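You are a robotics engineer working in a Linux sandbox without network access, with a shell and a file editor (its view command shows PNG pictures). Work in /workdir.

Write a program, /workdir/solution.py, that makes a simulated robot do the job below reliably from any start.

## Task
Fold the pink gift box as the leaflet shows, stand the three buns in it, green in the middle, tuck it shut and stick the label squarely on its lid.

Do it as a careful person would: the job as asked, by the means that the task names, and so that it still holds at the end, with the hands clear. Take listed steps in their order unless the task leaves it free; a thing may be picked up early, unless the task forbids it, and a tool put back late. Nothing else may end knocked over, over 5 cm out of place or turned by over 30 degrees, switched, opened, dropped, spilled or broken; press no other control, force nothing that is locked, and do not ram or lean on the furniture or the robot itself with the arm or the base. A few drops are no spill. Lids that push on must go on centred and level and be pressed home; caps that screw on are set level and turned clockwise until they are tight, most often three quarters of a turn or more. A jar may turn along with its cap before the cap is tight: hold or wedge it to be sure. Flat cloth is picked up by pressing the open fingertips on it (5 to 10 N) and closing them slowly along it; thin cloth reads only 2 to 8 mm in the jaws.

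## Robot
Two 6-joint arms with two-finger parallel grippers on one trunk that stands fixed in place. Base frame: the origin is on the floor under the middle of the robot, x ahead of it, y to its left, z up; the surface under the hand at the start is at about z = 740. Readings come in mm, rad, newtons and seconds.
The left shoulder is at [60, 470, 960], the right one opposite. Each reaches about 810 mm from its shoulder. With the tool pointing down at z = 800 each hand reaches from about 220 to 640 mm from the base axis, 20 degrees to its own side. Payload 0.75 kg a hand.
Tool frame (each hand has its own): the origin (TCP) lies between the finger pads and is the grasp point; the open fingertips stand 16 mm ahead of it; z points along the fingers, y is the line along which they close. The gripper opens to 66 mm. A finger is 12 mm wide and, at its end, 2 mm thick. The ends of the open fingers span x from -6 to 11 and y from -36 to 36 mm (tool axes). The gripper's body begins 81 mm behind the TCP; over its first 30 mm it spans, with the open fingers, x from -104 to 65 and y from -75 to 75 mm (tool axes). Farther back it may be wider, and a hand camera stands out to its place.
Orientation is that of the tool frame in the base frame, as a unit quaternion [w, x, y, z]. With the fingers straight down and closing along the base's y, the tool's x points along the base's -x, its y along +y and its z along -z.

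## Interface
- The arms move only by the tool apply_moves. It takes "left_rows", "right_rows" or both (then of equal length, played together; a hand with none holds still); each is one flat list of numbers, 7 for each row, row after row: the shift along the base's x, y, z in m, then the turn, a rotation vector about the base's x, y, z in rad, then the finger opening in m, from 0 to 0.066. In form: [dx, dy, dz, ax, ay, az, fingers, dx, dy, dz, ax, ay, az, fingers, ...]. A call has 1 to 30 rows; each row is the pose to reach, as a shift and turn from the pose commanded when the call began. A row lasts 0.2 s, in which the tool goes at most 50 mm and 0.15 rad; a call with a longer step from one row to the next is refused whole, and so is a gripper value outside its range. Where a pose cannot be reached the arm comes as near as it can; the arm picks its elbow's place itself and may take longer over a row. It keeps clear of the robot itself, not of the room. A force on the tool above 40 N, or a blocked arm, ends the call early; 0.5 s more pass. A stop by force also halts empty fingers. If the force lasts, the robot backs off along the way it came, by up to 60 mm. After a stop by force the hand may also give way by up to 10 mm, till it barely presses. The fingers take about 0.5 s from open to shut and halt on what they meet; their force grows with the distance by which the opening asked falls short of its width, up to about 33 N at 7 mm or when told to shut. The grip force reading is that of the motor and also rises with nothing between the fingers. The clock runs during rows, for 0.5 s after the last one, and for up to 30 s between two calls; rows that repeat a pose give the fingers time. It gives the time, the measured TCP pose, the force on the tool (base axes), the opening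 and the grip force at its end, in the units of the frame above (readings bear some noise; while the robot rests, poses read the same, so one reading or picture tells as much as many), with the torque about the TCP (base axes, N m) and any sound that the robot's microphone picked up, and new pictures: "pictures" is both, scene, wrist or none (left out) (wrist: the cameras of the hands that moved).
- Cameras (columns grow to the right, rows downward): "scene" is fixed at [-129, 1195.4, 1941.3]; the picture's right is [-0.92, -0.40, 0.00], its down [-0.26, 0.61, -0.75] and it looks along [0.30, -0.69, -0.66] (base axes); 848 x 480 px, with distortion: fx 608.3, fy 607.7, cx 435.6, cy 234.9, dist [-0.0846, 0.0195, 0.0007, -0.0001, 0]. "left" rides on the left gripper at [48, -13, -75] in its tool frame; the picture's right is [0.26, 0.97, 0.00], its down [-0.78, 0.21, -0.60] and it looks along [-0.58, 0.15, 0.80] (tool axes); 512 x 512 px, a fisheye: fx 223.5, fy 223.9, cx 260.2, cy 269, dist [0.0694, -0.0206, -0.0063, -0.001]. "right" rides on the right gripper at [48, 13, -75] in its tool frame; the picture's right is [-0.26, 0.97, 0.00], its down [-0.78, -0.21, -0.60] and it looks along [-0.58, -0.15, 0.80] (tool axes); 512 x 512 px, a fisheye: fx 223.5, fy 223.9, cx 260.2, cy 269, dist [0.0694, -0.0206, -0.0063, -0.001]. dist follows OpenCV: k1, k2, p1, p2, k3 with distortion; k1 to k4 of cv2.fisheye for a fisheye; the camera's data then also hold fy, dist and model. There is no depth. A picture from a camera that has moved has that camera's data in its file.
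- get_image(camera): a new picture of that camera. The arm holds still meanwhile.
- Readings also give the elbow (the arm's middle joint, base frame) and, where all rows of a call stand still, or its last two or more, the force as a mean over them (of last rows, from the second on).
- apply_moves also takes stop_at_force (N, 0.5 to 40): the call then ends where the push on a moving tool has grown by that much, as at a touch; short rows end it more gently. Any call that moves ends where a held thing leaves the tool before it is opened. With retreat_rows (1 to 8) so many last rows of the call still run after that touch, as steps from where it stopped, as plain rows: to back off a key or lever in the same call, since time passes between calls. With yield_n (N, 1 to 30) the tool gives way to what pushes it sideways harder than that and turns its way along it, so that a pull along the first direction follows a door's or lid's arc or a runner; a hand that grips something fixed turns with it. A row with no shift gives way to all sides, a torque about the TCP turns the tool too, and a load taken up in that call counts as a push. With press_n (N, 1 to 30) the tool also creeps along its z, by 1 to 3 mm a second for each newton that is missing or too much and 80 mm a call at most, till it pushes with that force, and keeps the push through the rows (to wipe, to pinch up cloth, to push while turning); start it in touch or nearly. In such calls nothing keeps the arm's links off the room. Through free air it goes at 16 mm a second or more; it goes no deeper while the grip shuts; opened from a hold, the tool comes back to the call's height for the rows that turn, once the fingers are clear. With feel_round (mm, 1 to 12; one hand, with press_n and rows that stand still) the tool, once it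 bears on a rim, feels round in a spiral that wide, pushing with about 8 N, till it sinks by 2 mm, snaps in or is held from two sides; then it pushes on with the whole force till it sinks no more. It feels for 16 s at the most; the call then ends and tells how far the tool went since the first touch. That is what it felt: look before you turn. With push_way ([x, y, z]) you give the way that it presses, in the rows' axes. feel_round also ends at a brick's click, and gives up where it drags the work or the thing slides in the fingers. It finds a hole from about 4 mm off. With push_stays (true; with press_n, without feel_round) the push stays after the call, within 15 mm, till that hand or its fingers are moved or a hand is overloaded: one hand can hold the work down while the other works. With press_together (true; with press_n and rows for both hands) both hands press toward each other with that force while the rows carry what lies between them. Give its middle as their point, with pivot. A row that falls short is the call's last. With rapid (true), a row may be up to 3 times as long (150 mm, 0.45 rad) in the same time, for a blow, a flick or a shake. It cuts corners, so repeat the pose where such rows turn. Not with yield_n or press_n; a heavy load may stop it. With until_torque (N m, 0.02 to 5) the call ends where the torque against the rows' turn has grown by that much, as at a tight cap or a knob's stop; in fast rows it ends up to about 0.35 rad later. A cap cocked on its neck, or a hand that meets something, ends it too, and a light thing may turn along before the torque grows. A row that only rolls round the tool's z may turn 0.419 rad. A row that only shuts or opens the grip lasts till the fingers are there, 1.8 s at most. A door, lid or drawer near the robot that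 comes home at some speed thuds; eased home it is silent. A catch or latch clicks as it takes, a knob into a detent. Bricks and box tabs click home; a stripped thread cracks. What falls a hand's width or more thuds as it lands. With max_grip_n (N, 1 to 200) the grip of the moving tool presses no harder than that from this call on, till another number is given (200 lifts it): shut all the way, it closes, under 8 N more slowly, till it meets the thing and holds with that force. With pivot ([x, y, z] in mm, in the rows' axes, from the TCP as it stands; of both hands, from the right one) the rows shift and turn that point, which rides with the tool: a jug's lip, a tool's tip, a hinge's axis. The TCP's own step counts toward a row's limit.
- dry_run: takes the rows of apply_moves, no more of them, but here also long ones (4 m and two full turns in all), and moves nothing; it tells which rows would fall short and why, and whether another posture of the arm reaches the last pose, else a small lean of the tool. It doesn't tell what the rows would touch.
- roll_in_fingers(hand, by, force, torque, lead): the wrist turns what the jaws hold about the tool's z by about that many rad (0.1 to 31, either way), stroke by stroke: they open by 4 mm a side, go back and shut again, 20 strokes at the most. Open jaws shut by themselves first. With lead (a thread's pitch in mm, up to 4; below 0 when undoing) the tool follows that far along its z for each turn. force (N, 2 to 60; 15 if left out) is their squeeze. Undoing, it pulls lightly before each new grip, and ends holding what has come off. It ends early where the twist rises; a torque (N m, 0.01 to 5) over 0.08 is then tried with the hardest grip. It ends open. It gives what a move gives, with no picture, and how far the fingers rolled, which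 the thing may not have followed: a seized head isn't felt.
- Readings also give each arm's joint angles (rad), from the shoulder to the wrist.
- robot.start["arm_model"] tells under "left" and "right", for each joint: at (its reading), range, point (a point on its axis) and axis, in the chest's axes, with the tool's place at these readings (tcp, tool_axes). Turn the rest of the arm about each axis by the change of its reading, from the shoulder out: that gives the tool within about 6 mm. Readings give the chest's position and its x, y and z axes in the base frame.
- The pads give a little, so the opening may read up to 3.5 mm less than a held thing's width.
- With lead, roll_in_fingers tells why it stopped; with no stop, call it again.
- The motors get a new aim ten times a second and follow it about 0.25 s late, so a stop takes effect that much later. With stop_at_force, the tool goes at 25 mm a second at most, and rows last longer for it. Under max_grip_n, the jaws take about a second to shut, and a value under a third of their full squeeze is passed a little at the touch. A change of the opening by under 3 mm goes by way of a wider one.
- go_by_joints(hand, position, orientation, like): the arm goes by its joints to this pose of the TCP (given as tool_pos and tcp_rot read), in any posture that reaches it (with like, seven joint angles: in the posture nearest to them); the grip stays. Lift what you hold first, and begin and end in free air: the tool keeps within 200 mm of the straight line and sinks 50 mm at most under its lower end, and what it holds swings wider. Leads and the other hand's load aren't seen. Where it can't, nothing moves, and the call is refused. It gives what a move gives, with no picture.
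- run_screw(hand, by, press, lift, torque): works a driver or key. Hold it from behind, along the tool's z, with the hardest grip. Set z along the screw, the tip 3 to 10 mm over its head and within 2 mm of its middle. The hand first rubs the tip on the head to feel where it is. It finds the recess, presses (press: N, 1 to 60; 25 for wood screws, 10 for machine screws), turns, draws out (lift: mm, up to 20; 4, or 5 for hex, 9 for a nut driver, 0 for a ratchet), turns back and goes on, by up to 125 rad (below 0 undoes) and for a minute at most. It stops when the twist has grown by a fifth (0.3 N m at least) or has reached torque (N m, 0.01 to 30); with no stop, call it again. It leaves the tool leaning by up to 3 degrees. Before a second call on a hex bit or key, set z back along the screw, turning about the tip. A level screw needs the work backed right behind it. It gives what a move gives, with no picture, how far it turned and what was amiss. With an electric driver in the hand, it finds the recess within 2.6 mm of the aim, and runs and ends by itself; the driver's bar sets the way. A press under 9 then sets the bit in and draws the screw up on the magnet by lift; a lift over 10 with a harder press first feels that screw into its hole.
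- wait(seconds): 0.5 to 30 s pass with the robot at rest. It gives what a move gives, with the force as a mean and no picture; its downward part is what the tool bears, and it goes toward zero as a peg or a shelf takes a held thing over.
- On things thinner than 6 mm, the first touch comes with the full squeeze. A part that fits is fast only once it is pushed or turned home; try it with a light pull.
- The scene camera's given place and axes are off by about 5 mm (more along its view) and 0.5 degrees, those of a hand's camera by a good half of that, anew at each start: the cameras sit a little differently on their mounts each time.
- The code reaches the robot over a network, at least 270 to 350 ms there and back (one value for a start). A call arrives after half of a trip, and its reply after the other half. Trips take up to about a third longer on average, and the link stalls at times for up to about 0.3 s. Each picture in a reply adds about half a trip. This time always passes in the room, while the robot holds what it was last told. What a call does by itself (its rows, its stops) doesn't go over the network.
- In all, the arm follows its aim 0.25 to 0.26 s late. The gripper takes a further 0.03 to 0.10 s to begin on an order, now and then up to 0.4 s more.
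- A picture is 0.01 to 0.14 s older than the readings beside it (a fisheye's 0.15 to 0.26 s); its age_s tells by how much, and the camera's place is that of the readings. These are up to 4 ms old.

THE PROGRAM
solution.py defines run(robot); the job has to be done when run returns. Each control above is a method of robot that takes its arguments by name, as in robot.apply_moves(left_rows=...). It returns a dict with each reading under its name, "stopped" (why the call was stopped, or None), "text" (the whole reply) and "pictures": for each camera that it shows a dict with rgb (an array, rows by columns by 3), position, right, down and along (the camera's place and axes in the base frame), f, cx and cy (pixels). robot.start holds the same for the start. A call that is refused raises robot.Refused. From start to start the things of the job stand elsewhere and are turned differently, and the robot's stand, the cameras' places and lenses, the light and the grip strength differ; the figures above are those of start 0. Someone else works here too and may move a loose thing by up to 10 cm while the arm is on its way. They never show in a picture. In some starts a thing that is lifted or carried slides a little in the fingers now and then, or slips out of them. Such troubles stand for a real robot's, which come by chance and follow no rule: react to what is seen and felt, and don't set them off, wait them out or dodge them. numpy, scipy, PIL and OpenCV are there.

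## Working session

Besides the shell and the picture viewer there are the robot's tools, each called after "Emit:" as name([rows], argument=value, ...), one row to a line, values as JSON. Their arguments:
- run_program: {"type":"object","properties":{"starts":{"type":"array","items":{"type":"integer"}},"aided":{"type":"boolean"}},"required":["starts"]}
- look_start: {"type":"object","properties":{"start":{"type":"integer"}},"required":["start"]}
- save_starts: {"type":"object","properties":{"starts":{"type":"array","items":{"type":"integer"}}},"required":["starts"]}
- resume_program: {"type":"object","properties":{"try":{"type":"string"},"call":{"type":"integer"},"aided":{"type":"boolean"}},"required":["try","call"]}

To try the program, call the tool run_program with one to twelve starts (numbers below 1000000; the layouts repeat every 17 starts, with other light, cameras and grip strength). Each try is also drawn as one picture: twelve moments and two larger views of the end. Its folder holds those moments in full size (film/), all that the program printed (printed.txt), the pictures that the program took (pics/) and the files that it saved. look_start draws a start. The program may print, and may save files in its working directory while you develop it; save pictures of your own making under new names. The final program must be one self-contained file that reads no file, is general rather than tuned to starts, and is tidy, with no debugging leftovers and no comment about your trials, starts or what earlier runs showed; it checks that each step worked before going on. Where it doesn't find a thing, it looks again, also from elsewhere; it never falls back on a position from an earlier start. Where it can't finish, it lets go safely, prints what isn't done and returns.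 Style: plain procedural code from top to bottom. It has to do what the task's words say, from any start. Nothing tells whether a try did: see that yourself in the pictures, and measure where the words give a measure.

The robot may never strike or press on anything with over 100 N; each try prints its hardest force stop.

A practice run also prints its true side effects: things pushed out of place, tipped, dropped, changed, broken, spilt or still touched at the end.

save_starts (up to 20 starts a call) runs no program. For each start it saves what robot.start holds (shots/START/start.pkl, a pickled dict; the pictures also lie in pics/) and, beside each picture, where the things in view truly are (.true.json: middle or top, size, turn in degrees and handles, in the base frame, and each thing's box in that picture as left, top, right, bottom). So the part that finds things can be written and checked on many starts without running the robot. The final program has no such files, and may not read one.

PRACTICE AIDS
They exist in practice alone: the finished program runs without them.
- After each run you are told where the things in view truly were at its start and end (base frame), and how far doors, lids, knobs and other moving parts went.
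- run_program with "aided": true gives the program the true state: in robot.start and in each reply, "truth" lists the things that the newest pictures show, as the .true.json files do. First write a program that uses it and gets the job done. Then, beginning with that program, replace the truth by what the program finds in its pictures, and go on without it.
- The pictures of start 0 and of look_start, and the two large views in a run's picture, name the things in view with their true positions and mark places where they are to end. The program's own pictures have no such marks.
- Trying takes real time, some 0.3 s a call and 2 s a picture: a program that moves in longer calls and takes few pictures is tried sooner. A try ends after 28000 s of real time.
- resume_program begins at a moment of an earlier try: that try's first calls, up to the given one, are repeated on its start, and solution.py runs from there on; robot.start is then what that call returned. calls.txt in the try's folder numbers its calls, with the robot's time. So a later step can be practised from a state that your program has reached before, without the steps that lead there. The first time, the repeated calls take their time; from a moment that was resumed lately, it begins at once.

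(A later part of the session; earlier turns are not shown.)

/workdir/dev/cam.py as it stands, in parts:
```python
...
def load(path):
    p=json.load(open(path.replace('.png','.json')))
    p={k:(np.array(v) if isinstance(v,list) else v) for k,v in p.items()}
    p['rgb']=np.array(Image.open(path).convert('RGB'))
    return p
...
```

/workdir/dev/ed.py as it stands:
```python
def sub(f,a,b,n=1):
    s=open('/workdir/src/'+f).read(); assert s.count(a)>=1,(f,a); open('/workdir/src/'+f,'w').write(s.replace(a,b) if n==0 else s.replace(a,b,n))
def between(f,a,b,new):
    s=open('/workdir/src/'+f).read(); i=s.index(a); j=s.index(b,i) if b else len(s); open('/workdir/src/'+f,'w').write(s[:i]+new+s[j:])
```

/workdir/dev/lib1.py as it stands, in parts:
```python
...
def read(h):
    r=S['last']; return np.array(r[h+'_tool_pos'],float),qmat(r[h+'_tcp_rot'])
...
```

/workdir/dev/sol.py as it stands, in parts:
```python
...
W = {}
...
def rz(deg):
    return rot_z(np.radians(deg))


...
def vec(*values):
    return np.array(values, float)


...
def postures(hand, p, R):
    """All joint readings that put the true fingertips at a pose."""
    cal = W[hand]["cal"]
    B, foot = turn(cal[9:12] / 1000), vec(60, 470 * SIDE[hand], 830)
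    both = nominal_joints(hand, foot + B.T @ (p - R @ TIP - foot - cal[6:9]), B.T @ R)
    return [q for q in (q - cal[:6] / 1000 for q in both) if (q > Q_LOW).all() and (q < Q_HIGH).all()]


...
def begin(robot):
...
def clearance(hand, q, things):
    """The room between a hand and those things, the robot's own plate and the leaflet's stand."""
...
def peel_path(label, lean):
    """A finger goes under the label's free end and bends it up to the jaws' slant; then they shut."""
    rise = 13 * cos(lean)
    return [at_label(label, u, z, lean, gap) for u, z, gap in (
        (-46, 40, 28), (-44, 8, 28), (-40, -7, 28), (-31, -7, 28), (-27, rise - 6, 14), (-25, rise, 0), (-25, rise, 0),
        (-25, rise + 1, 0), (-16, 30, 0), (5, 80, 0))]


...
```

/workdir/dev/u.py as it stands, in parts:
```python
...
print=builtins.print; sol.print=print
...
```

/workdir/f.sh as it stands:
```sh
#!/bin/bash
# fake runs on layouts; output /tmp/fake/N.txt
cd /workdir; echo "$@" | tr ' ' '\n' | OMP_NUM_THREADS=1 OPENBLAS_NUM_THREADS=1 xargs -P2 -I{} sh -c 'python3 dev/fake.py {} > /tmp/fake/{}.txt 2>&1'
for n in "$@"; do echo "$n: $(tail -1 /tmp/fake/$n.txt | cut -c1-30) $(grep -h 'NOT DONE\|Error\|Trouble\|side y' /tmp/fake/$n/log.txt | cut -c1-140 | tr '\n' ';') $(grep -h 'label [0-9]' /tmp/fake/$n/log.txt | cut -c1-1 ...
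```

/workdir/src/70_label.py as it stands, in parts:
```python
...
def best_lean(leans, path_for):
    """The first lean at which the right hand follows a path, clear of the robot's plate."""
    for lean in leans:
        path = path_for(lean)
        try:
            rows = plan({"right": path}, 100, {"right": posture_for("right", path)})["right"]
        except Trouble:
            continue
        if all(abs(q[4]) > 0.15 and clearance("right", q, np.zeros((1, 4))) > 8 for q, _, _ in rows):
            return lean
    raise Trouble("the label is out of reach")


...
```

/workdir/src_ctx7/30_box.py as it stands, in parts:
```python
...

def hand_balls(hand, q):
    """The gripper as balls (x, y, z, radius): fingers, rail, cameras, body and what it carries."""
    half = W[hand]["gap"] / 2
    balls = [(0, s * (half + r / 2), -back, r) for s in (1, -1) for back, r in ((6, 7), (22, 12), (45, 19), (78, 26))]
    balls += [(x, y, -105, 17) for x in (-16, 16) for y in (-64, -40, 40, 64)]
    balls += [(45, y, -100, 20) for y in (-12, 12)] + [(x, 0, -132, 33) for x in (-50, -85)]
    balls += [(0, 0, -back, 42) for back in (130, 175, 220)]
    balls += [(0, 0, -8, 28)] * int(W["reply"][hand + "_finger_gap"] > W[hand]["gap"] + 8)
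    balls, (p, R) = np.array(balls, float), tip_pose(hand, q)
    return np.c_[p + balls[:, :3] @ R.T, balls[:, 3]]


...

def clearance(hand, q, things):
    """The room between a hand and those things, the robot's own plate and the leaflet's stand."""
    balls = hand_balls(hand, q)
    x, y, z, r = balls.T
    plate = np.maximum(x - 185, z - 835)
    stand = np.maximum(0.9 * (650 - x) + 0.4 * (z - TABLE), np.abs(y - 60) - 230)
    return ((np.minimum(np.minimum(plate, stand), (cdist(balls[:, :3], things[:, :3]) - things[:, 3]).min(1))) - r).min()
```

```bash
cd /workdir && cat > dev/t4.py <<'E'
from u import *
import json
class R: start=pickle.load(open('/workdir/shots/11/start.pkl','rb'))
begin(R)
np.set_printoptions(precision=2)
for n in (11,7,15):
    T=json.load(open('/workdir/shots/%d/pics/000_scene.true.json'%n)); T=T['things'] if isinstance(T,dict) else T
    t=[t for t in T if t['name']=='order label'][0]; label=vec(*t['centre'][:2],815.4,(t['yaw']+180)%180-90)
    for lean in (46,40,34,28,22,16):
        path=peel_path(label,lean)
        out=[]
        for flip in (0,180):
            qs=[postures('right',p['p'],p['R']@rz(flip)) for p in path]
            W['right']['gap']=28
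            out.append('none' if not all(qs) else '%s clr %.0f'%(qs[2][0],min(clearance('right',q[0],np.zeros((1,4))) for q in qs)))
        print(n,lean,out)
E
cd dev && python3 t4.py
```

```text
11 46 ['[ 1.3   0.15  2.62 -1.22  0.87  1.08] clr -8', '[ 1.3   0.14  2.64 -1.22  0.87 -2.05] clr -8']
11 40 ['[ 1.21  0.08  2.62 -1.14  0.78  0.92] clr -1', '[ 1.21  0.07  2.64 -1.15  0.78 -2.21] clr -1']
11 34 ['[ 1.13  0.03  2.6  -1.04  0.7   0.73] clr 5', '[ 1.12  0.02  2.63 -1.05  0.69 -2.4 ] clr 5']
11 28 ['[ 1.03 -0.    2.58 -0.89  0.63  0.51] clr 10', '[ 1.03 -0.01  2.6  -0.89  0.62 -2.63] clr 10']
11 22 ['[ 0.94 -0.02  2.56 -0.7   0.59  0.25] clr 15', '[ 0.93 -0.03  2.58 -0.7   0.58 -2.89] clr 15']
11 16 ['[ 0.85 -0.02  2.52 -0.48  0.57 -0.02] clr 19', '[ 0.84 -0.03  2.54  2.66 -0.57 -0.03] clr 19']
7 46 ['[ 1.    0.02  2.86 -1.71  0.73  1.21] clr -7', '[ 0.98  0.01  2.88 -1.74  0.73 -1.91] clr -7']
7 40 ['[ 0.89 -0.05  2.83 -1.6   0.6   0.98] clr 5', '[ 0.87 -0.07  2.85 -1.63  0.59 -2.15] clr 5']
7 34 ['[ 0.79 -0.1   2.79 -1.4   0.48  0.68] clr 15', '[ 0.76 -0.11  2.8  -1.43  0.47 -2.46] clr 15']
7 28 ['[ 0.69 -0.12  2.74 -1.11  0.41  0.3 ] clr 22', '[ 0.67 -0.13  2.75 -1.12  0.4  -2.85] clr 22']
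7 22 ['[ 0.6  -0.12  2.68 -0.75  0.4  -0.12] clr 29', '[ 0.58 -0.13  2.7  -0.75  0.39  3.  ] clr 29']
7 16 ['[ 0.53 -0.1   2.62 -0.43  0.44 -0.49] clr 34', '[ 0.51 -0.11  2.63 -0.43  0.43  2.63] clr 34']
15 46 ['[ 1.03  0.15  2.62 -1.18  0.89  1.09] clr -7', '[ 1.03  0.14  2.64 -1.18  0.89 -2.04] clr -7']
15 40 ['[ 0.95  0.08  2.62 -1.11  0.8   0.94] clr 5', '[ 0.95  0.07  2.64 -1.12  0.8  -2.19] clr 5']
15 34 ['[ 0.86  0.03  2.61 -1.01  0.72  0.76] clr 15', '[ 0.86  0.01  2.63 -1.02  0.71 -2.38] clr 15']
15 28 ['[ 0.77 -0.01  2.59 -0.87  0.65  0.54] clr 26', '[ 0.76 -0.02  2.61 -0.88  0.64 -2.6 ] clr 26']
15 22 ['[ 0.67 -0.03  2.57 -0.69  0.6   0.29] clr 35', '[ 0.66 -0.04  2.59 -0.7   0.59 -2.85] clr 35']
15 16 ['[ 0.58 -0.03  2.54 -0.49  0.58  0.02] clr 44', '[ 0.57 -0.05  2.56  2.65 -0.57  0.02] clr 44']
```

```bash
cd /workdir && python3 - <<'E'
s=open('dev/t4.py').read()
s=s.replace("for flip in (0,180)","for flip in (0,)").replace("qs[2][0],","np.array([q[0][4] for q in qs]),").replace("(46,40,34,28,22,16)","(34,28,22)").replace("(11,7,15)","(11,7)")
open('dev/t4.py','w').write(s)
E
cd dev && python3 t4.py
```

```text
11 34 ['[0.85 0.75 0.7  0.68 0.7  0.72 0.72 0.72 0.75 0.86] clr 5']
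11 28 ['[0.8  0.68 0.63 0.61 0.65 0.66 0.66 0.67 0.71 0.84] clr 10']
11 22 ['[0.77 0.65 0.59 0.57 0.61 0.63 0.63 0.64 0.69 0.85] clr 15']
7 34 ['[0.62 0.52 0.48 0.46 0.48 0.49 0.49 0.49 0.51 0.61] clr 15']
7 28 ['[0.59 0.47 0.41 0.4  0.42 0.44 0.44 0.44 0.49 0.64] clr 22']
7 22 ['[0.61 0.47 0.4  0.39 0.43 0.45 0.45 0.46 0.52 0.7 ] clr 29']
```

```bash
cd /workdir && python3 - <<'E'
import sys; sys.path.insert(0,'dev')
from ed import *
sub('30_box.py','def hand_balls(hand, q):','def hand_balls(hand, q, gap=None):')
sub('30_box.py','half = W[hand]["gap"] / 2','half = (W[hand]["gap"] if gap is None else gap) / 2')
sub('30_box.py','def clearance(hand, q, things):','def clearance(hand, q, things, gap=None):')
sub('30_box.py','balls = hand_balls(hand, q)\n','balls = hand_balls(hand, q, gap)\n')
sub('70_label.py','np.zeros((1, 4))) > 8 for q, _, _ in rows','np.zeros((1, 4)), gap) > 7 for q, gap, _ in rows')
E
./b.sh all.py; ./f.sh 11 7 15 5
```

```text
11: fake ok 316 calls 890 s [326.  [9] side y [372.  90.   0.]; [291] label 28 
7: fake ok 318 calls 895 s [326.  [9] side y [372.  45.   0.]; [293] label 34 
15: fake ok 305 calls 867 s [326.  [9] side y [372.  45.   0.]; [280] label 34 
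5: fake ok 308 calls 866 s [326.  [9] side y [372.  45.   0.]; [281] label 52 
```

Emit:
run_program(starts=[2,3,4,5,7,8,10,11,13,14,15,16], aided=true)

```text
start 2: the program ran to its end; ended at 1141 s after 457 calls; force stops 0; side effects: none; picture: runs/063_start2/film.png
truly, at the start (base frame, mm): pink gift box middle [359.0, -28.0, 741.0], turned -58.0 degrees; purple cased bun middle [282.0, 341.0, 759.0], turned -115.0 degrees; green cased bun middle [399.0, 339.0, 759.0], turned -72.0 degrees; purple cased bun middle [620.0, 261.0, 759.0], turned -20.0 degrees; order label middle [520.0, -346.0, 815.0], turned -87.0 degrees; pink gift box left back ear middle [361.0, 118.0, 741.0], turned to 0.0 degrees (shut 90.0, open 0.0); pink gift box left lid wing middle [434.0, 153.0, 741.0], turned to 0.0 degrees (shut 90.0, open 0.0); pink gift box left inner wall middle [254.0, 138.0, 741.0], turned to -0.0 degrees (shut 90.0, open 0.0); pink gift box left wall top middle [271.0, 112.0, 741.0], turned to -0.0 degrees (shut 90.0, open 0.0); pink gift box left outer wall middle [288.0, 84.0, 741.0], turned to -0.0 degrees (shut 90.0, open 0.0); pink gift box front wall middle [291.0, -70.0, 741.0], turned to 0.0 degrees (shut 90.0, open 0.0); pink gift box left front ear middle [227.0, 34.0, 741.0], turned to -0.0 degrees (shut 90.0, open 0.0); pink gift box right front ear middle [357.0, -174.0, 741.0], turned to -0.0 degrees (shut 90.0, open 0.0); pink gift box back wall middle [427.0, 15.0, 741.0], turned to -0.0 degrees (shut 90.0, open 0.0); pink gift box right outer wall middle [429.0, -140.0, 741.0], turned to -0.0 degrees (shut 90.0, open 0.0); pink gift box lid middle [494.0, 57.0, 741.0], turned to -0.0 degrees (shut 90.0, open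 0.0)
truly, at the end (base frame, mm): pink gift box middle [297.0, 2.0, 741.0], turned -154.0 degrees; purple cased bun middle [366.0, 11.0, 762.0], turned 86.0 degrees; green cased bun middle [307.0, -17.0, 762.0], turned -146.0 degrees; purple cased bun middle [247.0, -48.0, 762.0], turned -82.0 degrees; order label middle [520.0, -346.0, 815.0], turned -87.0 degrees; label feeder middle [568.0, -344.0, 777.0], turned -87.0 degrees; pink gift box right lid wing middle [220.0, -52.0, 841.0], turned to 88.5 degrees (shut 90.0, open 0.0); pink gift box lid middle [312.0, -31.0, 847.0], turned to 17.6 degrees (shut 90.0, open 0.0); pink gift box left front ear middle [373.0, 74.0, 771.0], turned to 89.4 degrees (shut 90.0, open 0.0); pink gift box tuck flap middle [295.0, 6.0, 894.0], turned to 73.4 degrees (shut 90.0, open 0.0); pink gift box left lid wing middle [388.0, 28.0, 841.0], turned to 84.6 degrees (shut 90.0, open 0.0); pink gift box right back ear middle [219.0, -67.0, 769.0], turned to 89.4 degrees (shut 90.0, open 0.0); pink gift box left wall top middle [387.0, 46.0, 800.0], turned to 87.9 degrees (shut 90.0, open 0.0); pink gift box front wall middle [273.0, 51.0, 770.0], turned to 85.5 degrees (shut 90.0, open 0.0); pink gift box back wall middle [319.0, -44.0, 771.0], turned to 89.9 degrees (shut 90.0, open 0.0); pink gift box right wall top middle [206.0, -41.0, 800.0], turned to 85.4 degrees (shut 90.0, open 0.0)
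truly, parts that move: pink gift box left back ear turns from 90 (shut) to 0 (open) degrees: 0 at the start, -16.6 to 143.5 on the way, 89.4 at the end; pink gift box left lid wing turns from 90 (shut) to 0 (open) degrees: 0 at the start, -10.8 to 144.2 on the way, 84.6 at the end; pink gift box left inner wall turns from 90 (shut) to 0 (open) degrees: -0 at the start, -0 to 107.2 on the way, 91.4 at the end; pink gift box left wall top turns from 90 (shut) to 0 (open) degrees: -0 at the start, -0.5 to 97 on the way, 87.9 at the end; pink gift box left outer wall turns from 90 (shut) to 0 (open) degrees: -0 at the start, -0.1 to 90.4 on the way, 89.5 at the end; pink gift box front wall turns from 90 (shut) to 0 (open) degrees: 0 at the start, 0 to 148.7 on the way, 85.5 at the end; pink gift box left front ear turns from 90 (shut) to 0 (open) degrees: -0 at the start, -28.2 to 143.5 on the way, 89.4 at the end; pink gift box right front ear turns from 90 (shut) to 0 (open) degrees: -0 at the start, -28.2 to 138.1 on the way, 89.4 at the end
NOT DONE tuck

start 3: the program ran to its end; ended at 1119 s after 453 calls; force stops 0; side effects: none; picture: runs/063_start3/film.png
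truly, at the start (base frame, mm): pink gift box middle [334.0, 21.0, 741.0], turned -113.0 degrees; purple cased bun middle [291.0, 332.0, 759.0], turned -121.0 degrees; green cased bun middle [414.0, 332.0, 759.0], turned -20.0 degrees; purple cased bun middle [573.0, 296.0, 759.0], turned 41.0 degrees; order label middle [417.0, -360.0, 815.0], turned -84.0 degrees; pink gift box back wall middle [408.0, -11.0, 741.0], turned to -0.0 degrees (shut 90.0, open 0.0); pink gift box right back ear middle [359.0, -123.0, 741.0], turned to 0.0 degrees (shut 90.0, open 0.0); pink gift box right outer wall middle [282.0, -101.0, 741.0], turned to -0.0 degrees (shut 90.0, open 0.0); pink gift box right wall top middle [270.0, -131.0, 741.0], turned to -0.0 degrees (shut 90.0, open 0.0); pink gift box front wall middle [260.0, 52.0, 741.0], turned to 0.0 degrees (shut 90.0, open 0.0); pink gift box lid middle [481.0, -41.0, 741.0], turned to -0.0 degrees (shut 90.0, open 0.0); pink gift box right front ear middle [214.0, -61.0, 741.0], turned to -0.0 degrees (shut 90.0, open 0.0); pink gift box left inner wall middle [411.0, 202.0, 741.0], turned to -0.0 degrees (shut 90.0, open 0.0); pink gift box right lid wing middle [437.0, -146.0, 741.0], turned to 0.0 degrees (shut 90.0, open 0.0); pink gift box left front ear middle [309.0, 165.0, 741.0], turned to -0.0 degrees (shut 90.0, open 0.0); pink gift box right inner wall middle [257.0, -160.0, 741.0], turned to -0.0 degrees (shut 90.0, open 0.0)
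truly, at the end (base frame, mm): pink gift box middle [300.0, -7.0, 741.0], turned -137.0 degrees; purple cased bun middle [359.0, 17.0, 762.0], turned 110.0 degrees; green cased bun middle [315.0, -24.0, 762.0], turned -78.0 degrees; purple cased bun middle [274.0, -63.0, 762.0], turned 0.0 degrees; order label middle [417.0, -360.0, 815.0], turned -84.0 degrees; label feeder middle [465.0, -356.0, 777.0], turned -84.0 degrees; pink gift box right lid wing middle [243.0, -92.0, 845.0], turned to 68.2 degrees (shut 90.0, open 0.0); pink gift box right back ear middle [247.0, -97.0, 769.0], turned to 89.4 degrees (shut 90.0, open 0.0); pink gift box right wall top middle [227.0, -76.0, 800.0], turned to 86.1 degrees (shut 90.0, open 0.0); pink gift box lid middle [329.0, -38.0, 849.0], turned to 11.1 degrees (shut 90.0, open 0.0); pink gift box tuck flap middle [307.0, -14.0, 908.0], turned to 53.9 degrees (shut 90.0, open 0.0); pink gift box right outer wall middle [225.0, -78.0, 771.0], turned to 89.5 degrees (shut 90.0, open 0.0); pink gift box left wall top middle [373.0, 62.0, 800.0], turned to 88.5 degrees (shut 90.0, open 0.0); pink gift box left lid wing middle [382.0, 41.0, 845.0], turned to 88.4 degrees (shut 90.0, open 0.0); pink gift box right inner wall middle [230.0, -73.0, 772.0], turned to 93.1 degrees (shut 90.0, open 0.0); pink gift box left outer wall middle [375.0, 64.0, 771.0], turned to 89.5 degrees (shut 90.0, open 0.0)
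truly, parts that move: pink gift box back wall turns from 90 (shut) to 0 (open) degrees: -0 at the start, -0.1 to 143.7 on the way, 89.8 at the end; pink gift box right back ear turns from 90 (shut) to 0 (open) degrees: 0 at the start, -5.6 to 133.7 on the way, 89.4 at the end; pink gift box right outer wall turns from 90 (shut) to 0 (open) degrees: -0 at the start, -0.5 to 92.3 on the way, 89.5 at the end; pink gift box right wall top turns from 90 (shut) to 0 (open) degrees: -0 at the start, -0 to 97.7 on the way, 86.1 at the end; pink gift box front wall turns from 90 (shut) to 0 (open) degrees: 0 at the start, 0 to 148.9 on the way, 86.5 at the end; pink gift box lid turns from 90 (shut) to 0 (open) degrees: -0 at the start, -4.3 to 39.8 on the way, 11.1 at the end; pink gift box right front ear turns from 90 (shut) to 0 (open) degrees: -0 at the start, -29.4 to 143.4 on the way, 89.4 at the end; pink gift box left inner wall turns from 90 (shut) to 0 (open) degrees: -0 at the start, -0 to 108.8 on the way, 90.8 at the end
NOT DONE tuck

start 4: the program ran to its end; ended at 1095 s after 446 calls; force stops 0; side effects: none; picture: runs/063_start4/film.png
truly, at the start (base frame, mm): pink gift box middle [341.0, 26.0, 741.0], turned -123.0 degrees; purple cased bun middle [258.0, 278.0, 759.0], turned -66.0 degrees; green cased bun middle [381.0, 345.0, 759.0], turned -43.0 degrees; purple cased bun middle [499.0, 321.0, 759.0], turned 49.0 degrees; order label middle [452.0, -350.0, 815.0], turned -93.0 degrees; pink gift box left inner wall middle [449.0, 190.0, 741.0], turned to -0.0 degrees (shut 90.0, open 0.0); pink gift box left front ear middle [342.0, 172.0, 741.0], turned to -0.0 degrees (shut 90.0, open 0.0); pink gift box left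 wall top middle [431.0, 164.0, 741.0], turned to -0.0 degrees (shut 90.0, open 0.0); pink gift box right outer wall middle [268.0, -85.0, 741.0], turned to -0.0 degrees (shut 90.0, open 0.0); pink gift box left outer wall middle [413.0, 137.0, 741.0], turned to -0.0 degrees (shut 90.0, open 0.0); pink gift box right wall top middle [250.0, -112.0, 741.0], turned to -0.0 degrees (shut 90.0, open 0.0); pink gift box right front ear middle [207.0, -33.0, 741.0], turned to -0.0 degrees (shut 90.0, open 0.0); pink gift box right back ear middle [339.0, -120.0, 741.0], turned to 0.0 degrees (shut 90.0, open 0.0); pink gift box right inner wall middle [233.0, -138.0, 741.0], turned to 0.0 degrees (shut 90.0, open 0.0); pink gift box front wall middle [274.0, 70.0, 741.0], turned to 0.0 degrees (shut 90.0, open 0.0); pink gift box back wall middle [408.0, -18.0, 741.0], turned to -0.0 degrees (shut 90.0, open 0.0)
truly, at the end (base frame, mm): pink gift box middle [319.0, -25.0, 741.0], turned -134.0 degrees; purple cased bun middle [297.0, -80.0, 762.0], turned 18.0 degrees; green cased bun middle [337.0, -41.0, 762.0], turned -98.0 degrees; order label middle [452.0, -350.0, 815.0], turned -93.0 degrees; label feeder middle [500.0, -352.0, 777.0], turned -93.0 degrees; pink gift box right lid wing middle [264.0, -109.0, 843.0], turned to 71.9 degrees (shut 90.0, open 0.0); pink gift box right wall top middle [250.0, -97.0, 800.0], turned to 88.7 degrees (shut 90.0, open 0.0); pink gift box right outer wall middle [247.0, -99.0, 771.0], turned to 89.5 degrees (shut 90.0, open 0.0); pink gift box lid middle [347.0, -52.0, 848.0], turned to 13.1 degrees (shut 90.0, open 0.0); pink gift box right inner wall middle [252.0, -94.0, 771.0], turned to 90.6 degrees (shut 90.0, open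 0.0); pink gift box tuck flap middle [322.0, -28.0, 907.0], turned to 50.7 degrees (shut 90.0, open 0.0); pink gift box right front ear middle [227.0, -76.0, 771.0], turned to 89.4 degrees (shut 90.0, open 0.0); pink gift box left front ear middle [367.0, 68.0, 771.0], turned to 89.4 degrees (shut 90.0, open 0.0); pink gift box back wall middle [356.0, -61.0, 771.0], turned to 90.8 degrees (shut 90.0, open 0.0); pink gift box left lid wing middle [398.0, 30.0, 843.0], turned to 85.1 degrees (shut 90.0, open 0.0); pink gift box left wall top middle [389.0, 47.0, 800.0], turned to 83.7 degrees (shut 90.0, open 0.0)
truly, parts that move: pink gift box left inner wall turns from 90 (shut) to 0 (open) degrees: -0 at the start, -0 to 100.8 on the way, 95.6 at the end; pink gift box left front ear turns from 90 (shut) to 0 (open) degrees: -0 at the start, -29.5 to 144.3 on the way, 89.4 at the end; pink gift box left wall top turns from 90 (shut) to 0 (open) degrees: -0 at the start, -0 to 96.8 on the way, 83.7 at the end; pink gift box right outer wall turns from 90 (shut) to 0 (open) degrees: -0 at the start, -0.2 to 93.1 on the way, 89.5 at the end; pink gift box left outer wall turns from 90 (shut) to 0 (open) degrees: -0 at the start, -0.1 to 90.4 on the way, 89.5 at the end; pink gift box right wall top turns from 90 (shut) to 0 (open) degrees: -0 at the start, -0.5 to 97.8 on the way, 88.7 at the end; pink gift box right front ear turns from 90 (shut) to 0 (open) degrees: -0 at the start, -29.5 to 140.8 on the way, 89.4 at the end; pink gift box right back ear turns from 90 (shut) to 0 (open) degrees: 0 at the start, -3.3 to 133.1 on the way, 89.4 at the end
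NOT DONE tuck

start 5: the program ran to its end; ended at 882 s after 362 calls; force stops 0; side effects: none; picture: runs/063_start5/film.png
truly, at the start (base frame, mm): pink gift box middle [374.0, 48.0, 741.0], turned -112.0 degrees; purple cased bun middle [246.0, 246.0, 759.0], turned -75.0 degrees; green cased bun middle [367.0, 338.0, 759.0], turned -13.0 degrees; purple cased bun middle [580.0, 270.0, 759.0], turned 32.0 degrees; order label middle [368.0, -387.0, 815.0], turned -87.0 degrees; pink gift box right outer wall middle [325.0, -76.0, 741.0], turned to -0.0 degrees (shut 90.0, open 0.0); pink gift box right wall top middle [314.0, -106.0, 741.0], turned to -0.0 degrees (shut 90.0, open 0.0); pink gift box right back ear middle [403.0, -95.0, 741.0], turned to 0.0 degrees (shut 90.0, open 0.0); pink gift box right front ear middle [256.0, -37.0, 741.0], turned to -0.0 degrees (shut 90.0, open 0.0); pink gift box right inner wall middle [302.0, -135.0, 741.0], turned to -0.0 degrees (shut 90.0, open 0.0); pink gift box left inner wall middle [446.0, 230.0, 741.0], turned to -0.0 degrees (shut 90.0, open 0.0); pink gift box back wall middle [449.0, 18.0, 741.0], turned to -0.0 degrees (shut 90.0, open 0.0); pink gift box front wall middle [299.0, 77.0, 741.0], turned to 0.0 degrees (shut 90.0, open 0.0); pink gift box left wall top middle [435.0, 201.0, 741.0], turned to -0.0 degrees (shut 90.0, open 0.0); pink gift box right lid wing middle [481.0, -116.0, 741.0], turned to 0.0 degrees (shut 90.0, open 0.0); pink gift box left front ear middle [345.0, 191.0, 741.0], turned to -0.0 degrees (shut 90.0, open 0.0)
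truly, at the end (base frame, mm): pink gift box middle [323.0, -8.0, 741.0], turned -74.0 degrees; purple cased bun middle [332.0, -46.0, 762.0], turned 72.0 degrees; green cased bun middle [367.0, 338.0, 759.0], turned -13.0 degrees; purple cased bun middle [467.0, 280.0, 767.0], turned -1.0 degrees; order label middle [368.0, -387.0, 815.0], turned -87.0 degrees; label feeder middle [416.0, -384.0, 777.0], turned -87.0 degrees; pink gift box left lid wing middle [344.0, 116.0, 850.0], turned to -1.0 degrees (shut 90.0, open 0.0); pink gift box right lid wing middle [406.0, -101.0, 850.0], turned to 0.9 degrees (shut 90.0, open 0.0); pink gift box right wall top middle [351.0, -104.0, 799.0], turned to 92.7 degrees (shut 90.0, open 0.0); pink gift box left wall top middle [295.0, 89.0, 799.0], turned to 92.7 degrees (shut 90.0, open 0.0); pink gift box right front ear middle [322.0, -112.0, 770.0], turned to 89.4 degrees (shut 90.0, open 0.0); pink gift box right outer wall middle [352.0, -107.0, 771.0], turned to 89.5 degrees (shut 90.0, open 0.0); pink gift box left outer wall middle [294.0, 92.0, 771.0], turned to 89.5 degrees (shut 90.0, open 0.0); pink gift box left inner wall middle [296.0, 85.0, 771.0], turned to 86.6 degrees (shut 90.0, open 0.0); pink gift box tuck flap middle [377.0, 8.0, 925.0], turned to -0.0 degrees (shut 90.0, open 0.0); pink gift box lid middle [375.0, 7.0, 849.0], turned to -0.4 degrees (shut 90.0, open 0.0)
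truly, parts that move: pink gift box right outer wall turns from 90 (shut) to 0 (open) degrees: -0 at the start, -0.6 to 92.4 on the way, 89.5 at the end; pink gift box right wall top turns from 90 (shut) to 0 (open) degrees: -0 at the start, -0 to 98.1 on the way, 92.7 at the end; pink gift box right back ear turns from 90 (shut) to 0 (open) degrees: 0 at the start, -4.9 to 134.6 on the way, 89.4 at the end; pink gift box right front ear turns from 90 (shut) to 0 (open) degrees: -0 at the start, -32.5 to 143.1 on the way, 89.4 at the end; pink gift box right inner wall turns from 90 (shut) to 0 (open) degrees: -0 at the start, -0 to 108.9 on the way, 86.6 at the end; pink gift box left inner wall turns from 90 (shut) to 0 (open) degrees: -0 at the start, -0 to 110.4 on the way, 86.6 at the end; pink gift box back wall turns from 90 (shut) to 0 (open) degrees: -0 at the start, -0.1 to 143.7 on the way, 88.7 at the end; pink gift box front wall turns from 90 (shut) to 0 (open) degrees: 0 at the start, 0 to 149.7 on the way, 86.8 at the end
NOT DONE buns

start 7: the program ran to its end; ended at 1110 s after 455 calls; force stops 0; side effects: none; picture: runs/063_start7/film.png
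truly, at the start (base frame, mm): pink gift box middle [336.0, -39.0, 741.0], turned -68.0 degrees; purple cased bun middle [241.0, 274.0, 759.0], turned -85.0 degrees; green cased bun middle [509.0, 221.0, 759.0], turned -39.0 degrees; purple cased bun middle [488.0, 335.0, 759.0], turned 23.0 degrees; order label middle [320.0, -385.0, 815.0], turned -100.0 degrees; pink gift box left inner wall middle [262.0, 143.0, 741.0], turned to -0.0 degrees (shut 90.0, open 0.0); pink gift box left wall top middle [274.0, 114.0, 741.0], turned to -0.0 degrees (shut 90.0, open 0.0); pink gift box front wall middle [262.0, -69.0, 741.0], turned to 0.0 degrees (shut 90.0, open 0.0); pink gift box left back ear middle [363.0, 105.0, 741.0], turned to 0.0 degrees (shut 90.0, open 0.0); pink gift box left outer wall middle [286.0, 84.0, 741.0], turned to -0.0 degrees (shut 90.0, open 0.0); pink gift box left front ear middle [217.0, 45.0, 741.0], turned to -0.0 degrees (shut 90.0, open 0.0); pink gift box left lid wing middle [441.0, 126.0, 741.0], turned to 0.0 degrees (shut 90.0, open 0.0); pink gift box back wall middle [411.0, -8.0, 741.0], turned to -0.0 degrees (shut 90.0, open 0.0); pink gift box right front ear middle [309.0, -182.0, 741.0], turned to -0.0 degrees (shut 90.0, open 0.0); pink gift box right outer wall middle [386.0, -161.0, 741.0], turned to -0.0 degrees (shut 90.0, open 0.0); pink gift box right wall top middle [399.0, -191.0, 741.0], turned to -0.0 degrees (shut 90.0, open 0.0)
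truly, at the end (base frame, mm): pink gift box middle [320.0, -1.0, 741.0], turned -130.0 degrees; green cased bun middle [328.0, -8.0, 762.0], turned -73.0 degrees; purple cased bun middle [293.0, -63.0, 762.0], turned -23.0 degrees; order label middle [320.0, -385.0, 815.0], turned -100.0 degrees; label feeder middle [367.0, -393.0, 777.0], turned -100.0 degrees; pink gift box right lid wing middle [278.0, -87.0, 846.0], turned to 87.2 degrees (shut 90.0, open 0.0); pink gift box right wall top middle [256.0, -78.0, 800.0], turned to 81.9 degrees (shut 90.0, open 0.0); pink gift box left lid wing middle [397.0, 56.0, 846.0], turned to 87.1 degrees (shut 90.0, open 0.0); pink gift box left wall top middle [384.0, 76.0, 799.0], turned to 91.1 degrees (shut 90.0, open 0.0); pink gift box right outer wall middle [254.0, -81.0, 771.0], turned to 89.6 degrees (shut 90.0, open 0.0); pink gift box right inner wall middle [259.0, -75.0, 772.0], turned to 97.3 degrees (shut 90.0, open 0.0); pink gift box tuck flap middle [331.0, -10.0, 911.0], turned to 52.4 degrees (shut 90.0, open 0.0); pink gift box lid middle [354.0, -29.0, 849.0], turned to 7.1 degrees (shut 90.0, open 0.0); pink gift box left outer wall middle [386.0, 79.0, 771.0], turned to 89.5 degrees (shut 90.0, open 0.0); pink gift box right front ear middle [233.0, -59.0, 770.0], turned to 89.4 degrees (shut 90.0, open 0.0); pink gift box back wall middle [360.0, -33.0, 771.0], turned to 91.0 degrees (shut 90.0, open 0.0)
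truly, parts that move: pink gift box left inner wall turns from 90 (shut) to 0 (open) degrees: -0 at the start, -0 to 107.8 on the way, 88.2 at the end; pink gift box left wall top turns from 90 (shut) to 0 (open) degrees: -0 at the start, -0 to 97.2 on the way, 91.1 at the end; pink gift box front wall turns from 90 (shut) to 0 (open) degrees: 0 at the start, 0 to 150 on the way, 86.6 at the end; pink gift box left back ear turns from 90 (shut) to 0 (open) degrees: 0 at the start, -15.4 to 143.3 on the way, 89.4 at the end; pink gift box left outer wall turns from 90 (shut) to 0 (open) degrees: -0 at the start, -0.1 to 90.4 on the way, 89.5 at the end; pink gift box left front ear turns from 90 (shut) to 0 (open) degrees: -0 at the start, -33.5 to 142.4 on the way, 89.4 at the end; pink gift box left lid wing turns from 90 (shut) to 0 (open) degrees: 0 at the start, -9.6 to 148.5 on the way, 87.1 at the end; pink gift box back wall turns from 90 (shut) to 0 (open) degrees: -0 at the start, -0.1 to 143.3 on the way, 91 at the end
NOT DONE tuck

start 8: the program ran to its end; ended at 1257 s after 510 calls; force stops 0; side effects: none; picture: runs/063_start8/film.png
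truly, at the start (base frame, mm): pink gift box middle [335.0, -20.0, 741.0], turned -58.0 degrees; purple cased bun middle [325.0, 218.0, 759.0], turned -51.0 degrees; green cased bun middle [398.0, 338.0, 759.0], turned -29.0 degrees; purple cased bun middle [555.0, 278.0, 759.0], turned 3.0 degrees; order label middle [415.0, -384.0, 815.0], turned -81.0 degrees; pink gift box right outer wall middle [405.0, -133.0, 741.0], turned to -0.0 degrees (shut 90.0, open 0.0); pink gift box front wall middle [267.0, -62.0, 741.0], turned to 0.0 degrees (shut 90.0, open 0.0); pink gift box right front ear middle [332.0, -166.0, 741.0], turned to -0.0 degrees (shut 90.0, open 0.0); pink gift box right wall top middle [422.0, -160.0, 741.0], turned to -0.0 degrees (shut 90.0, open 0.0); pink gift box back wall middle [404.0, 22.0, 741.0], turned to -0.0 degrees (shut 90.0, open 0.0); pink gift box right back ear middle [467.0, -83.0, 741.0], turned to 0.0 degrees (shut 90.0, open 0.0); pink gift box right inner wall middle [438.0, -187.0, 741.0], turned to -0.0 degrees (shut 90.0, open 0.0); pink gift box left lid wing middle [412.0, 160.0, 741.0], turned to 0.0 degrees (shut 90.0, open 0.0); pink gift box left back ear middle [339.0, 126.0, 741.0], turned to 0.0 degrees (shut 90.0, open 0.0); pink gift box left front ear middle [204.0, 43.0, 741.0], turned to -0.0 degrees (shut 90.0, open 0.0); pink gift box lid middle [471.0, 64.0, 741.0], turned to -0.0 degrees (shut 90.0, open 0.0)
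truly, at the end (base frame, mm): pink gift box middle [315.0, 22.0, 741.0], turned -120.0 degrees; purple cased bun middle [350.0, 68.0, 762.0], turned -52.0 degrees; green cased bun middle [319.0, 21.0, 762.0], turned -67.0 degrees; purple cased bun middle [295.0, -30.0, 762.0], turned -26.0 degrees; order label middle [415.0, -384.0, 815.0], turned -81.0 degrees; label feeder middle [463.0, -377.0, 777.0], turned -81.0 degrees; pink gift box left lid wing middle [386.0, 90.0, 849.0], turned to 83.2 degrees (shut 90.0, open 0.0); pink gift box right lid wing middle [292.0, -72.0, 849.0], turned to 86.7 degrees (shut 90.0, open 0.0); pink gift box left wall top middle [366.0, 109.0, 799.0], turned to 92.9 degrees (shut 90.0, open 0.0); pink gift box left outer wall middle [367.0, 112.0, 771.0], turned to 89.5 degrees (shut 90.0, open 0.0); pink gift box right wall top middle [265.0, -65.0, 800.0], turned to 86.6 degrees (shut 90.0, open 0.0); pink gift box right outer wall middle [264.0, -68.0, 771.0], turned to 89.5 degrees (shut 90.0, open 0.0); pink gift box right inner wall middle [267.0, -61.0, 772.0], turned to 92.7 degrees (shut 90.0, open 0.0); pink gift box tuck flap middle [338.0, 9.0, 915.0], turned to 47.8 degrees (shut 90.0, open 0.0); pink gift box right front ear middle [239.0, -49.0, 770.0], turned to 89.4 degrees (shut 90.0, open 0.0); pink gift box front wall middle [269.0, 49.0, 770.0], turned to 86.3 degrees (shut 90.0, open 0.0)
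truly, parts that move: pink gift box right outer wall turns from 90 (shut) to 0 (open) degrees: -0 at the start, -1.2 to 92.8 on the way, 89.5 at the end; pink gift box front wall turns from 90 (shut) to 0 (open) degrees: 0 at the start, 0 to 148.6 on the way, 86.3 at the end; pink gift box right front ear turns from 90 (shut) to 0 (open) degrees: -0 at the start, -28.1 to 143.1 on the way, 89.4 at the end; pink gift box right wall top turns from 90 (shut) to 0 (open) degrees: -0 at the start, -0.3 to 97.7 on the way, 86.6 at the end; pink gift box back wall turns from 90 (shut) to 0 (open) degrees: -0 at the start, -0.1 to 143.9 on the way, 91 at the end; pink gift box right back ear turns from 90 (shut) to 0 (open) degrees: 0 at the start, -6.1 to 133.7 on the way, 89.4 at the end; pink gift box right inner wall turns from 90 (shut) to 0 (open) degrees: -0 at the start, -0.1 to 103.1 on the way, 92.7 at the end; pink gift box left lid wing turns from 90 (shut) to 0 (open) degrees: 0 at the start, -11.3 to 141.5 on the way, 83.2 at the end
NOT DONE tuck

start 10: the program ran to its end; ended at 1202 s after 480 calls; force stops 0; side effects: none; picture: runs/063_start10/film.png
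truly, at the start (base frame, mm): pink gift box middle [363.0, 11.0, 741.0], turned -58.0 degrees; purple cased bun middle [266.0, 315.0, 759.0], turned -114.0 degrees; green cased bun middle [395.0, 295.0, 759.0], turned -13.0 degrees; purple cased bun middle [519.0, 283.0, 759.0], turned 43.0 degrees; order label middle [502.0, -403.0, 815.0], turned -58.0 degrees; pink gift box right front ear middle [361.0, -135.0, 741.0], turned to -0.0 degrees (shut 90.0, open 0.0); pink gift box front wall middle [295.0, -32.0, 741.0], turned to 0.0 degrees (shut 90.0, open 0.0); pink gift box right outer wall middle [433.0, -101.0, 741.0], turned to -0.0 degrees (shut 90.0, open 0.0); pink gift box right wall top middle [451.0, -128.0, 741.0], turned to -0.0 degrees (shut 90.0, open 0.0); pink gift box right inner wall middle [468.0, -155.0, 741.0], turned to -0.0 degrees (shut 90.0, open 0.0); pink gift box right back ear middle [495.0, -50.0, 741.0], turned to 0.0 degrees (shut 90.0, open 0.0); pink gift box back wall middle [431.0, 54.0, 741.0], turned to -0.0 degrees (shut 90.0, open 0.0); pink gift box left front ear middle [230.0, 72.0, 741.0], turned to -0.0 degrees (shut 90.0, open 0.0); pink gift box left lid wing middle [437.0, 192.0, 741.0], turned to 0.0 degrees (shut 90.0, open 0.0); pink gift box left outer wall middle [292.0, 123.0, 741.0], turned to -0.0 degrees (shut 90.0, open 0.0); pink gift box right lid wing middle [558.0, 1.0, 741.0], turned to 0.0 degrees (shut 90.0, open 0.0)
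truly, at the end (base frame, mm): pink gift box middle [333.0, -48.0, 741.0], turned -87.0 degrees; purple cased bun middle [335.0, 10.0, 762.0], turned -7.0 degrees; green cased bun middle [338.0, -46.0, 762.0], turned -8.0 degrees; purple cased bun middle [348.0, -104.0, 762.0], turned 12.0 degrees; order label middle [502.0, -403.0, 815.0], turned -58.0 degrees; pink gift box right lid wing middle [364.0, -145.0, 848.0], turned to 71.8 degrees (shut 90.0, open 0.0); pink gift box right wall top middle [338.0, -148.0, 800.0], turned to 86.9 degrees (shut 90.0, open 0.0); pink gift box right outer wall middle [338.0, -151.0, 771.0], turned to 89.5 degrees (shut 90.0, open 0.0); pink gift box right front ear middle [308.0, -150.0, 770.0], turned to 89.4 degrees (shut 90.0, open 0.0); pink gift box right inner wall middle [338.0, -144.0, 772.0], turned to 92.4 degrees (shut 90.0, open 0.0); label feeder middle [543.0, -377.0, 777.0], turned -58.0 degrees; pink gift box tuck flap middle [352.0, -47.0, 912.0], turned to 53.6 degrees (shut 90.0, open 0.0); pink gift box lid middle [379.0, -45.0, 849.0], turned to 4.0 degrees (shut 90.0, open 0.0); pink gift box left lid wing middle [352.0, 47.0, 848.0], turned to 85.3 degrees (shut 90.0, open 0.0); pink gift box left wall top middle [327.0, 52.0, 799.0], turned to 92.8 degrees (shut 90.0, open 0.0); pink gift box front wall middle [280.0, -51.0, 770.0], turned to 87.9 degrees (shut 90.0, open 0.0)
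truly, parts that move: pink gift box right front ear turns from 90 (shut) to 0 (open) degrees: -0 at the start, -40.5 to 141.6 on the way, 89.4 at the end; pink gift box front wall turns from 90 (shut) to 0 (open) degrees: 0 at the start, 0 to 151.9 on the way, 87.9 at the end; pink gift box right outer wall turns from 90 (shut) to 0 (open) degrees: -0 at the start, -0.4 to 92.2 on the way, 89.5 at the end; pink gift box right wall top turns from 90 (shut) to 0 (open) degrees: -0 at the start, -0 to 97.7 on the way, 86.9 at the end; pink gift box right inner wall turns from 90 (shut) to 0 (open) degrees: -0 at the start, -0 to 108.8 on the way, 92.4 at the end; pink gift box right back ear turns from 90 (shut) to 0 (open) degrees: 0 at the start, -3 to 133.3 on the way, 89.4 at the end; pink gift box back wall turns from 90 (shut) to 0 (open) degrees: -0 at the start, -0.1 to 143.4 on the way, 91 at the end; pink gift box left front ear turns from 90 (shut) to 0 (open) degrees: -0 at the start, -40.5 to 146.7 on the way, 89.4 at the end
NOT DONE tuck

start 11: the program ran to its end; ended at 283 s after 146 calls; force stops 0; side effects: gift bun is still touched; picture: runs/063_start11/film.png
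truly, at the start (base frame, mm): pink gift box middle [353.0, -25.0, 741.0], turned -116.0 degrees; purple cased bun middle [320.0, 222.0, 759.0], turned -67.0 degrees; green cased bun middle [539.0, 208.0, 759.0], turned -63.0 degrees; purple cased bun middle [427.0, 380.0, 759.0], turned 7.0 degrees; order label middle [294.0, -323.0, 815.0], turned -107.0 degrees; pink gift box back wall middle [425.0, -60.0, 741.0], turned to -0.0 degrees (shut 90.0, open 0.0); pink gift box right outer wall middle [295.0, -144.0, 741.0], turned to -0.0 degrees (shut 90.0, open 0.0); pink gift box front wall middle [280.0, 10.0, 741.0], turned to 0.0 degrees (shut 90.0, open 0.0); pink gift box right back ear middle [371.0, -169.0, 741.0], turned to 0.0 degrees (shut 90.0, open 0.0); pink gift box right front ear middle [228.0, -100.0, 741.0], turned to -0.0 degrees (shut 90.0, open 0.0); pink gift box right wall top middle [281.0, -173.0, 741.0], turned to -0.0 degrees (shut 90.0, open 0.0); pink gift box left inner wall middle [438.0, 152.0, 741.0], turned to -0.0 degrees (shut 90.0, open 0.0); pink gift box left wall top middle [425.0, 124.0, 741.0], turned to -0.0 degrees (shut 90.0, open 0.0); pink gift box lid middle [496.0, -94.0, 741.0], turned to -0.0 degrees (shut 90.0, open 0.0); pink gift box right inner wall middle [267.0, -201.0, 741.0], turned to -0.0 degrees (shut 90.0, open 0.0); pink gift box left front ear middle [335.0, 120.0, 741.0], turned to -0.0 degrees (shut 90.0, open 0.0)
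truly, at the end (base frame, mm): pink gift box middle [353.0, -25.0, 741.0], turned -116.0 degrees; purple cased bun middle [321.0, 371.0, 759.0], turned -58.0 degrees; green cased bun middle [301.0, 359.0, 964.0], turned -64.0 degrees; purple cased bun middle [403.0, 416.0, 759.0], turned 16.0 degrees; order label middle [294.0, -323.0, 815.0], turned -107.0 degrees; label feeder middle [340.0, -338.0, 777.0], turned -107.0 degrees; pink gift box right inner wall middle [267.0, -201.0, 741.0], turned to -0.0 degrees (shut 90.0, open 0.0); pink gift box right wall top middle [281.0, -173.0, 741.0], turned to -0.0 degrees (shut 90.0, open 0.0); pink gift box right back ear middle [371.0, -169.0, 741.0], turned to 0.0 degrees (shut 90.0, open 0.0); pink gift box right lid wing middle [447.0, -196.0, 741.0], turned to 0.0 degrees (shut 90.0, open 0.0); pink gift box right outer wall middle [295.0, -144.0, 741.0], turned to -0.0 degrees (shut 90.0, open 0.0); pink gift box left front ear middle [335.0, 120.0, 741.0], turned to -0.0 degrees (shut 90.0, open 0.0); pink gift box left inner wall middle [438.0, 152.0, 741.0], turned to -0.0 degrees (shut 90.0, open 0.0); pink gift box left wall top middle [425.0, 124.0, 741.0], turned to -0.0 degrees (shut 90.0, open 0.0); pink gift box right front ear middle [228.0, -100.0, 741.0], turned to -0.0 degrees (shut 90.0, open 0.0); pink gift box left outer wall middle [410.0, 94.0, 741.0], turned to -0.0 degrees (shut 90.0, open 0.0)
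truly, parts that move: pink gift box back wall turns from 90 (shut) to 0 (open) degrees: -0 at the start, -0 to -0 on the way, -0 at the end; pink gift box right outer wall turns from 90 (shut) to 0 (open) degrees: -0 at the start, -0 to -0 on the way, -0 at the end; pink gift box front wall turns from 90 (shut) to 0 (open) degrees: 0 at the start, 0 to 0 on the way, 0 at the end; pink gift box right back ear turns from 90 (shut) to 0 (open) degrees: 0 at the start, 0 to 0 on the way, 0 at the end; pink gift box right front ear turns from 90 (shut) to 0 (open) degrees: -0 at the start, -0 to -0 on the way, -0 at the end; pink gift box right wall top turns from 90 (shut) to 0 (open) degrees: -0 at the start, -0 to -0 on the way, -0 at the end; pink gift box left inner wall turns from 90 (shut) to 0 (open) degrees: -0 at the start, -0 to -0 on the way, -0 at the end; pink gift box left wall top turns from 90 (shut) to 0 (open) degrees: -0 at the start, -0 to -0 on the way, -0 at the end
NOT DONE clear

start 13: the program ran to its end; ended at 1226 s after 479 calls; force stops 0; side effects: none; picture: runs/063_start13/film.png
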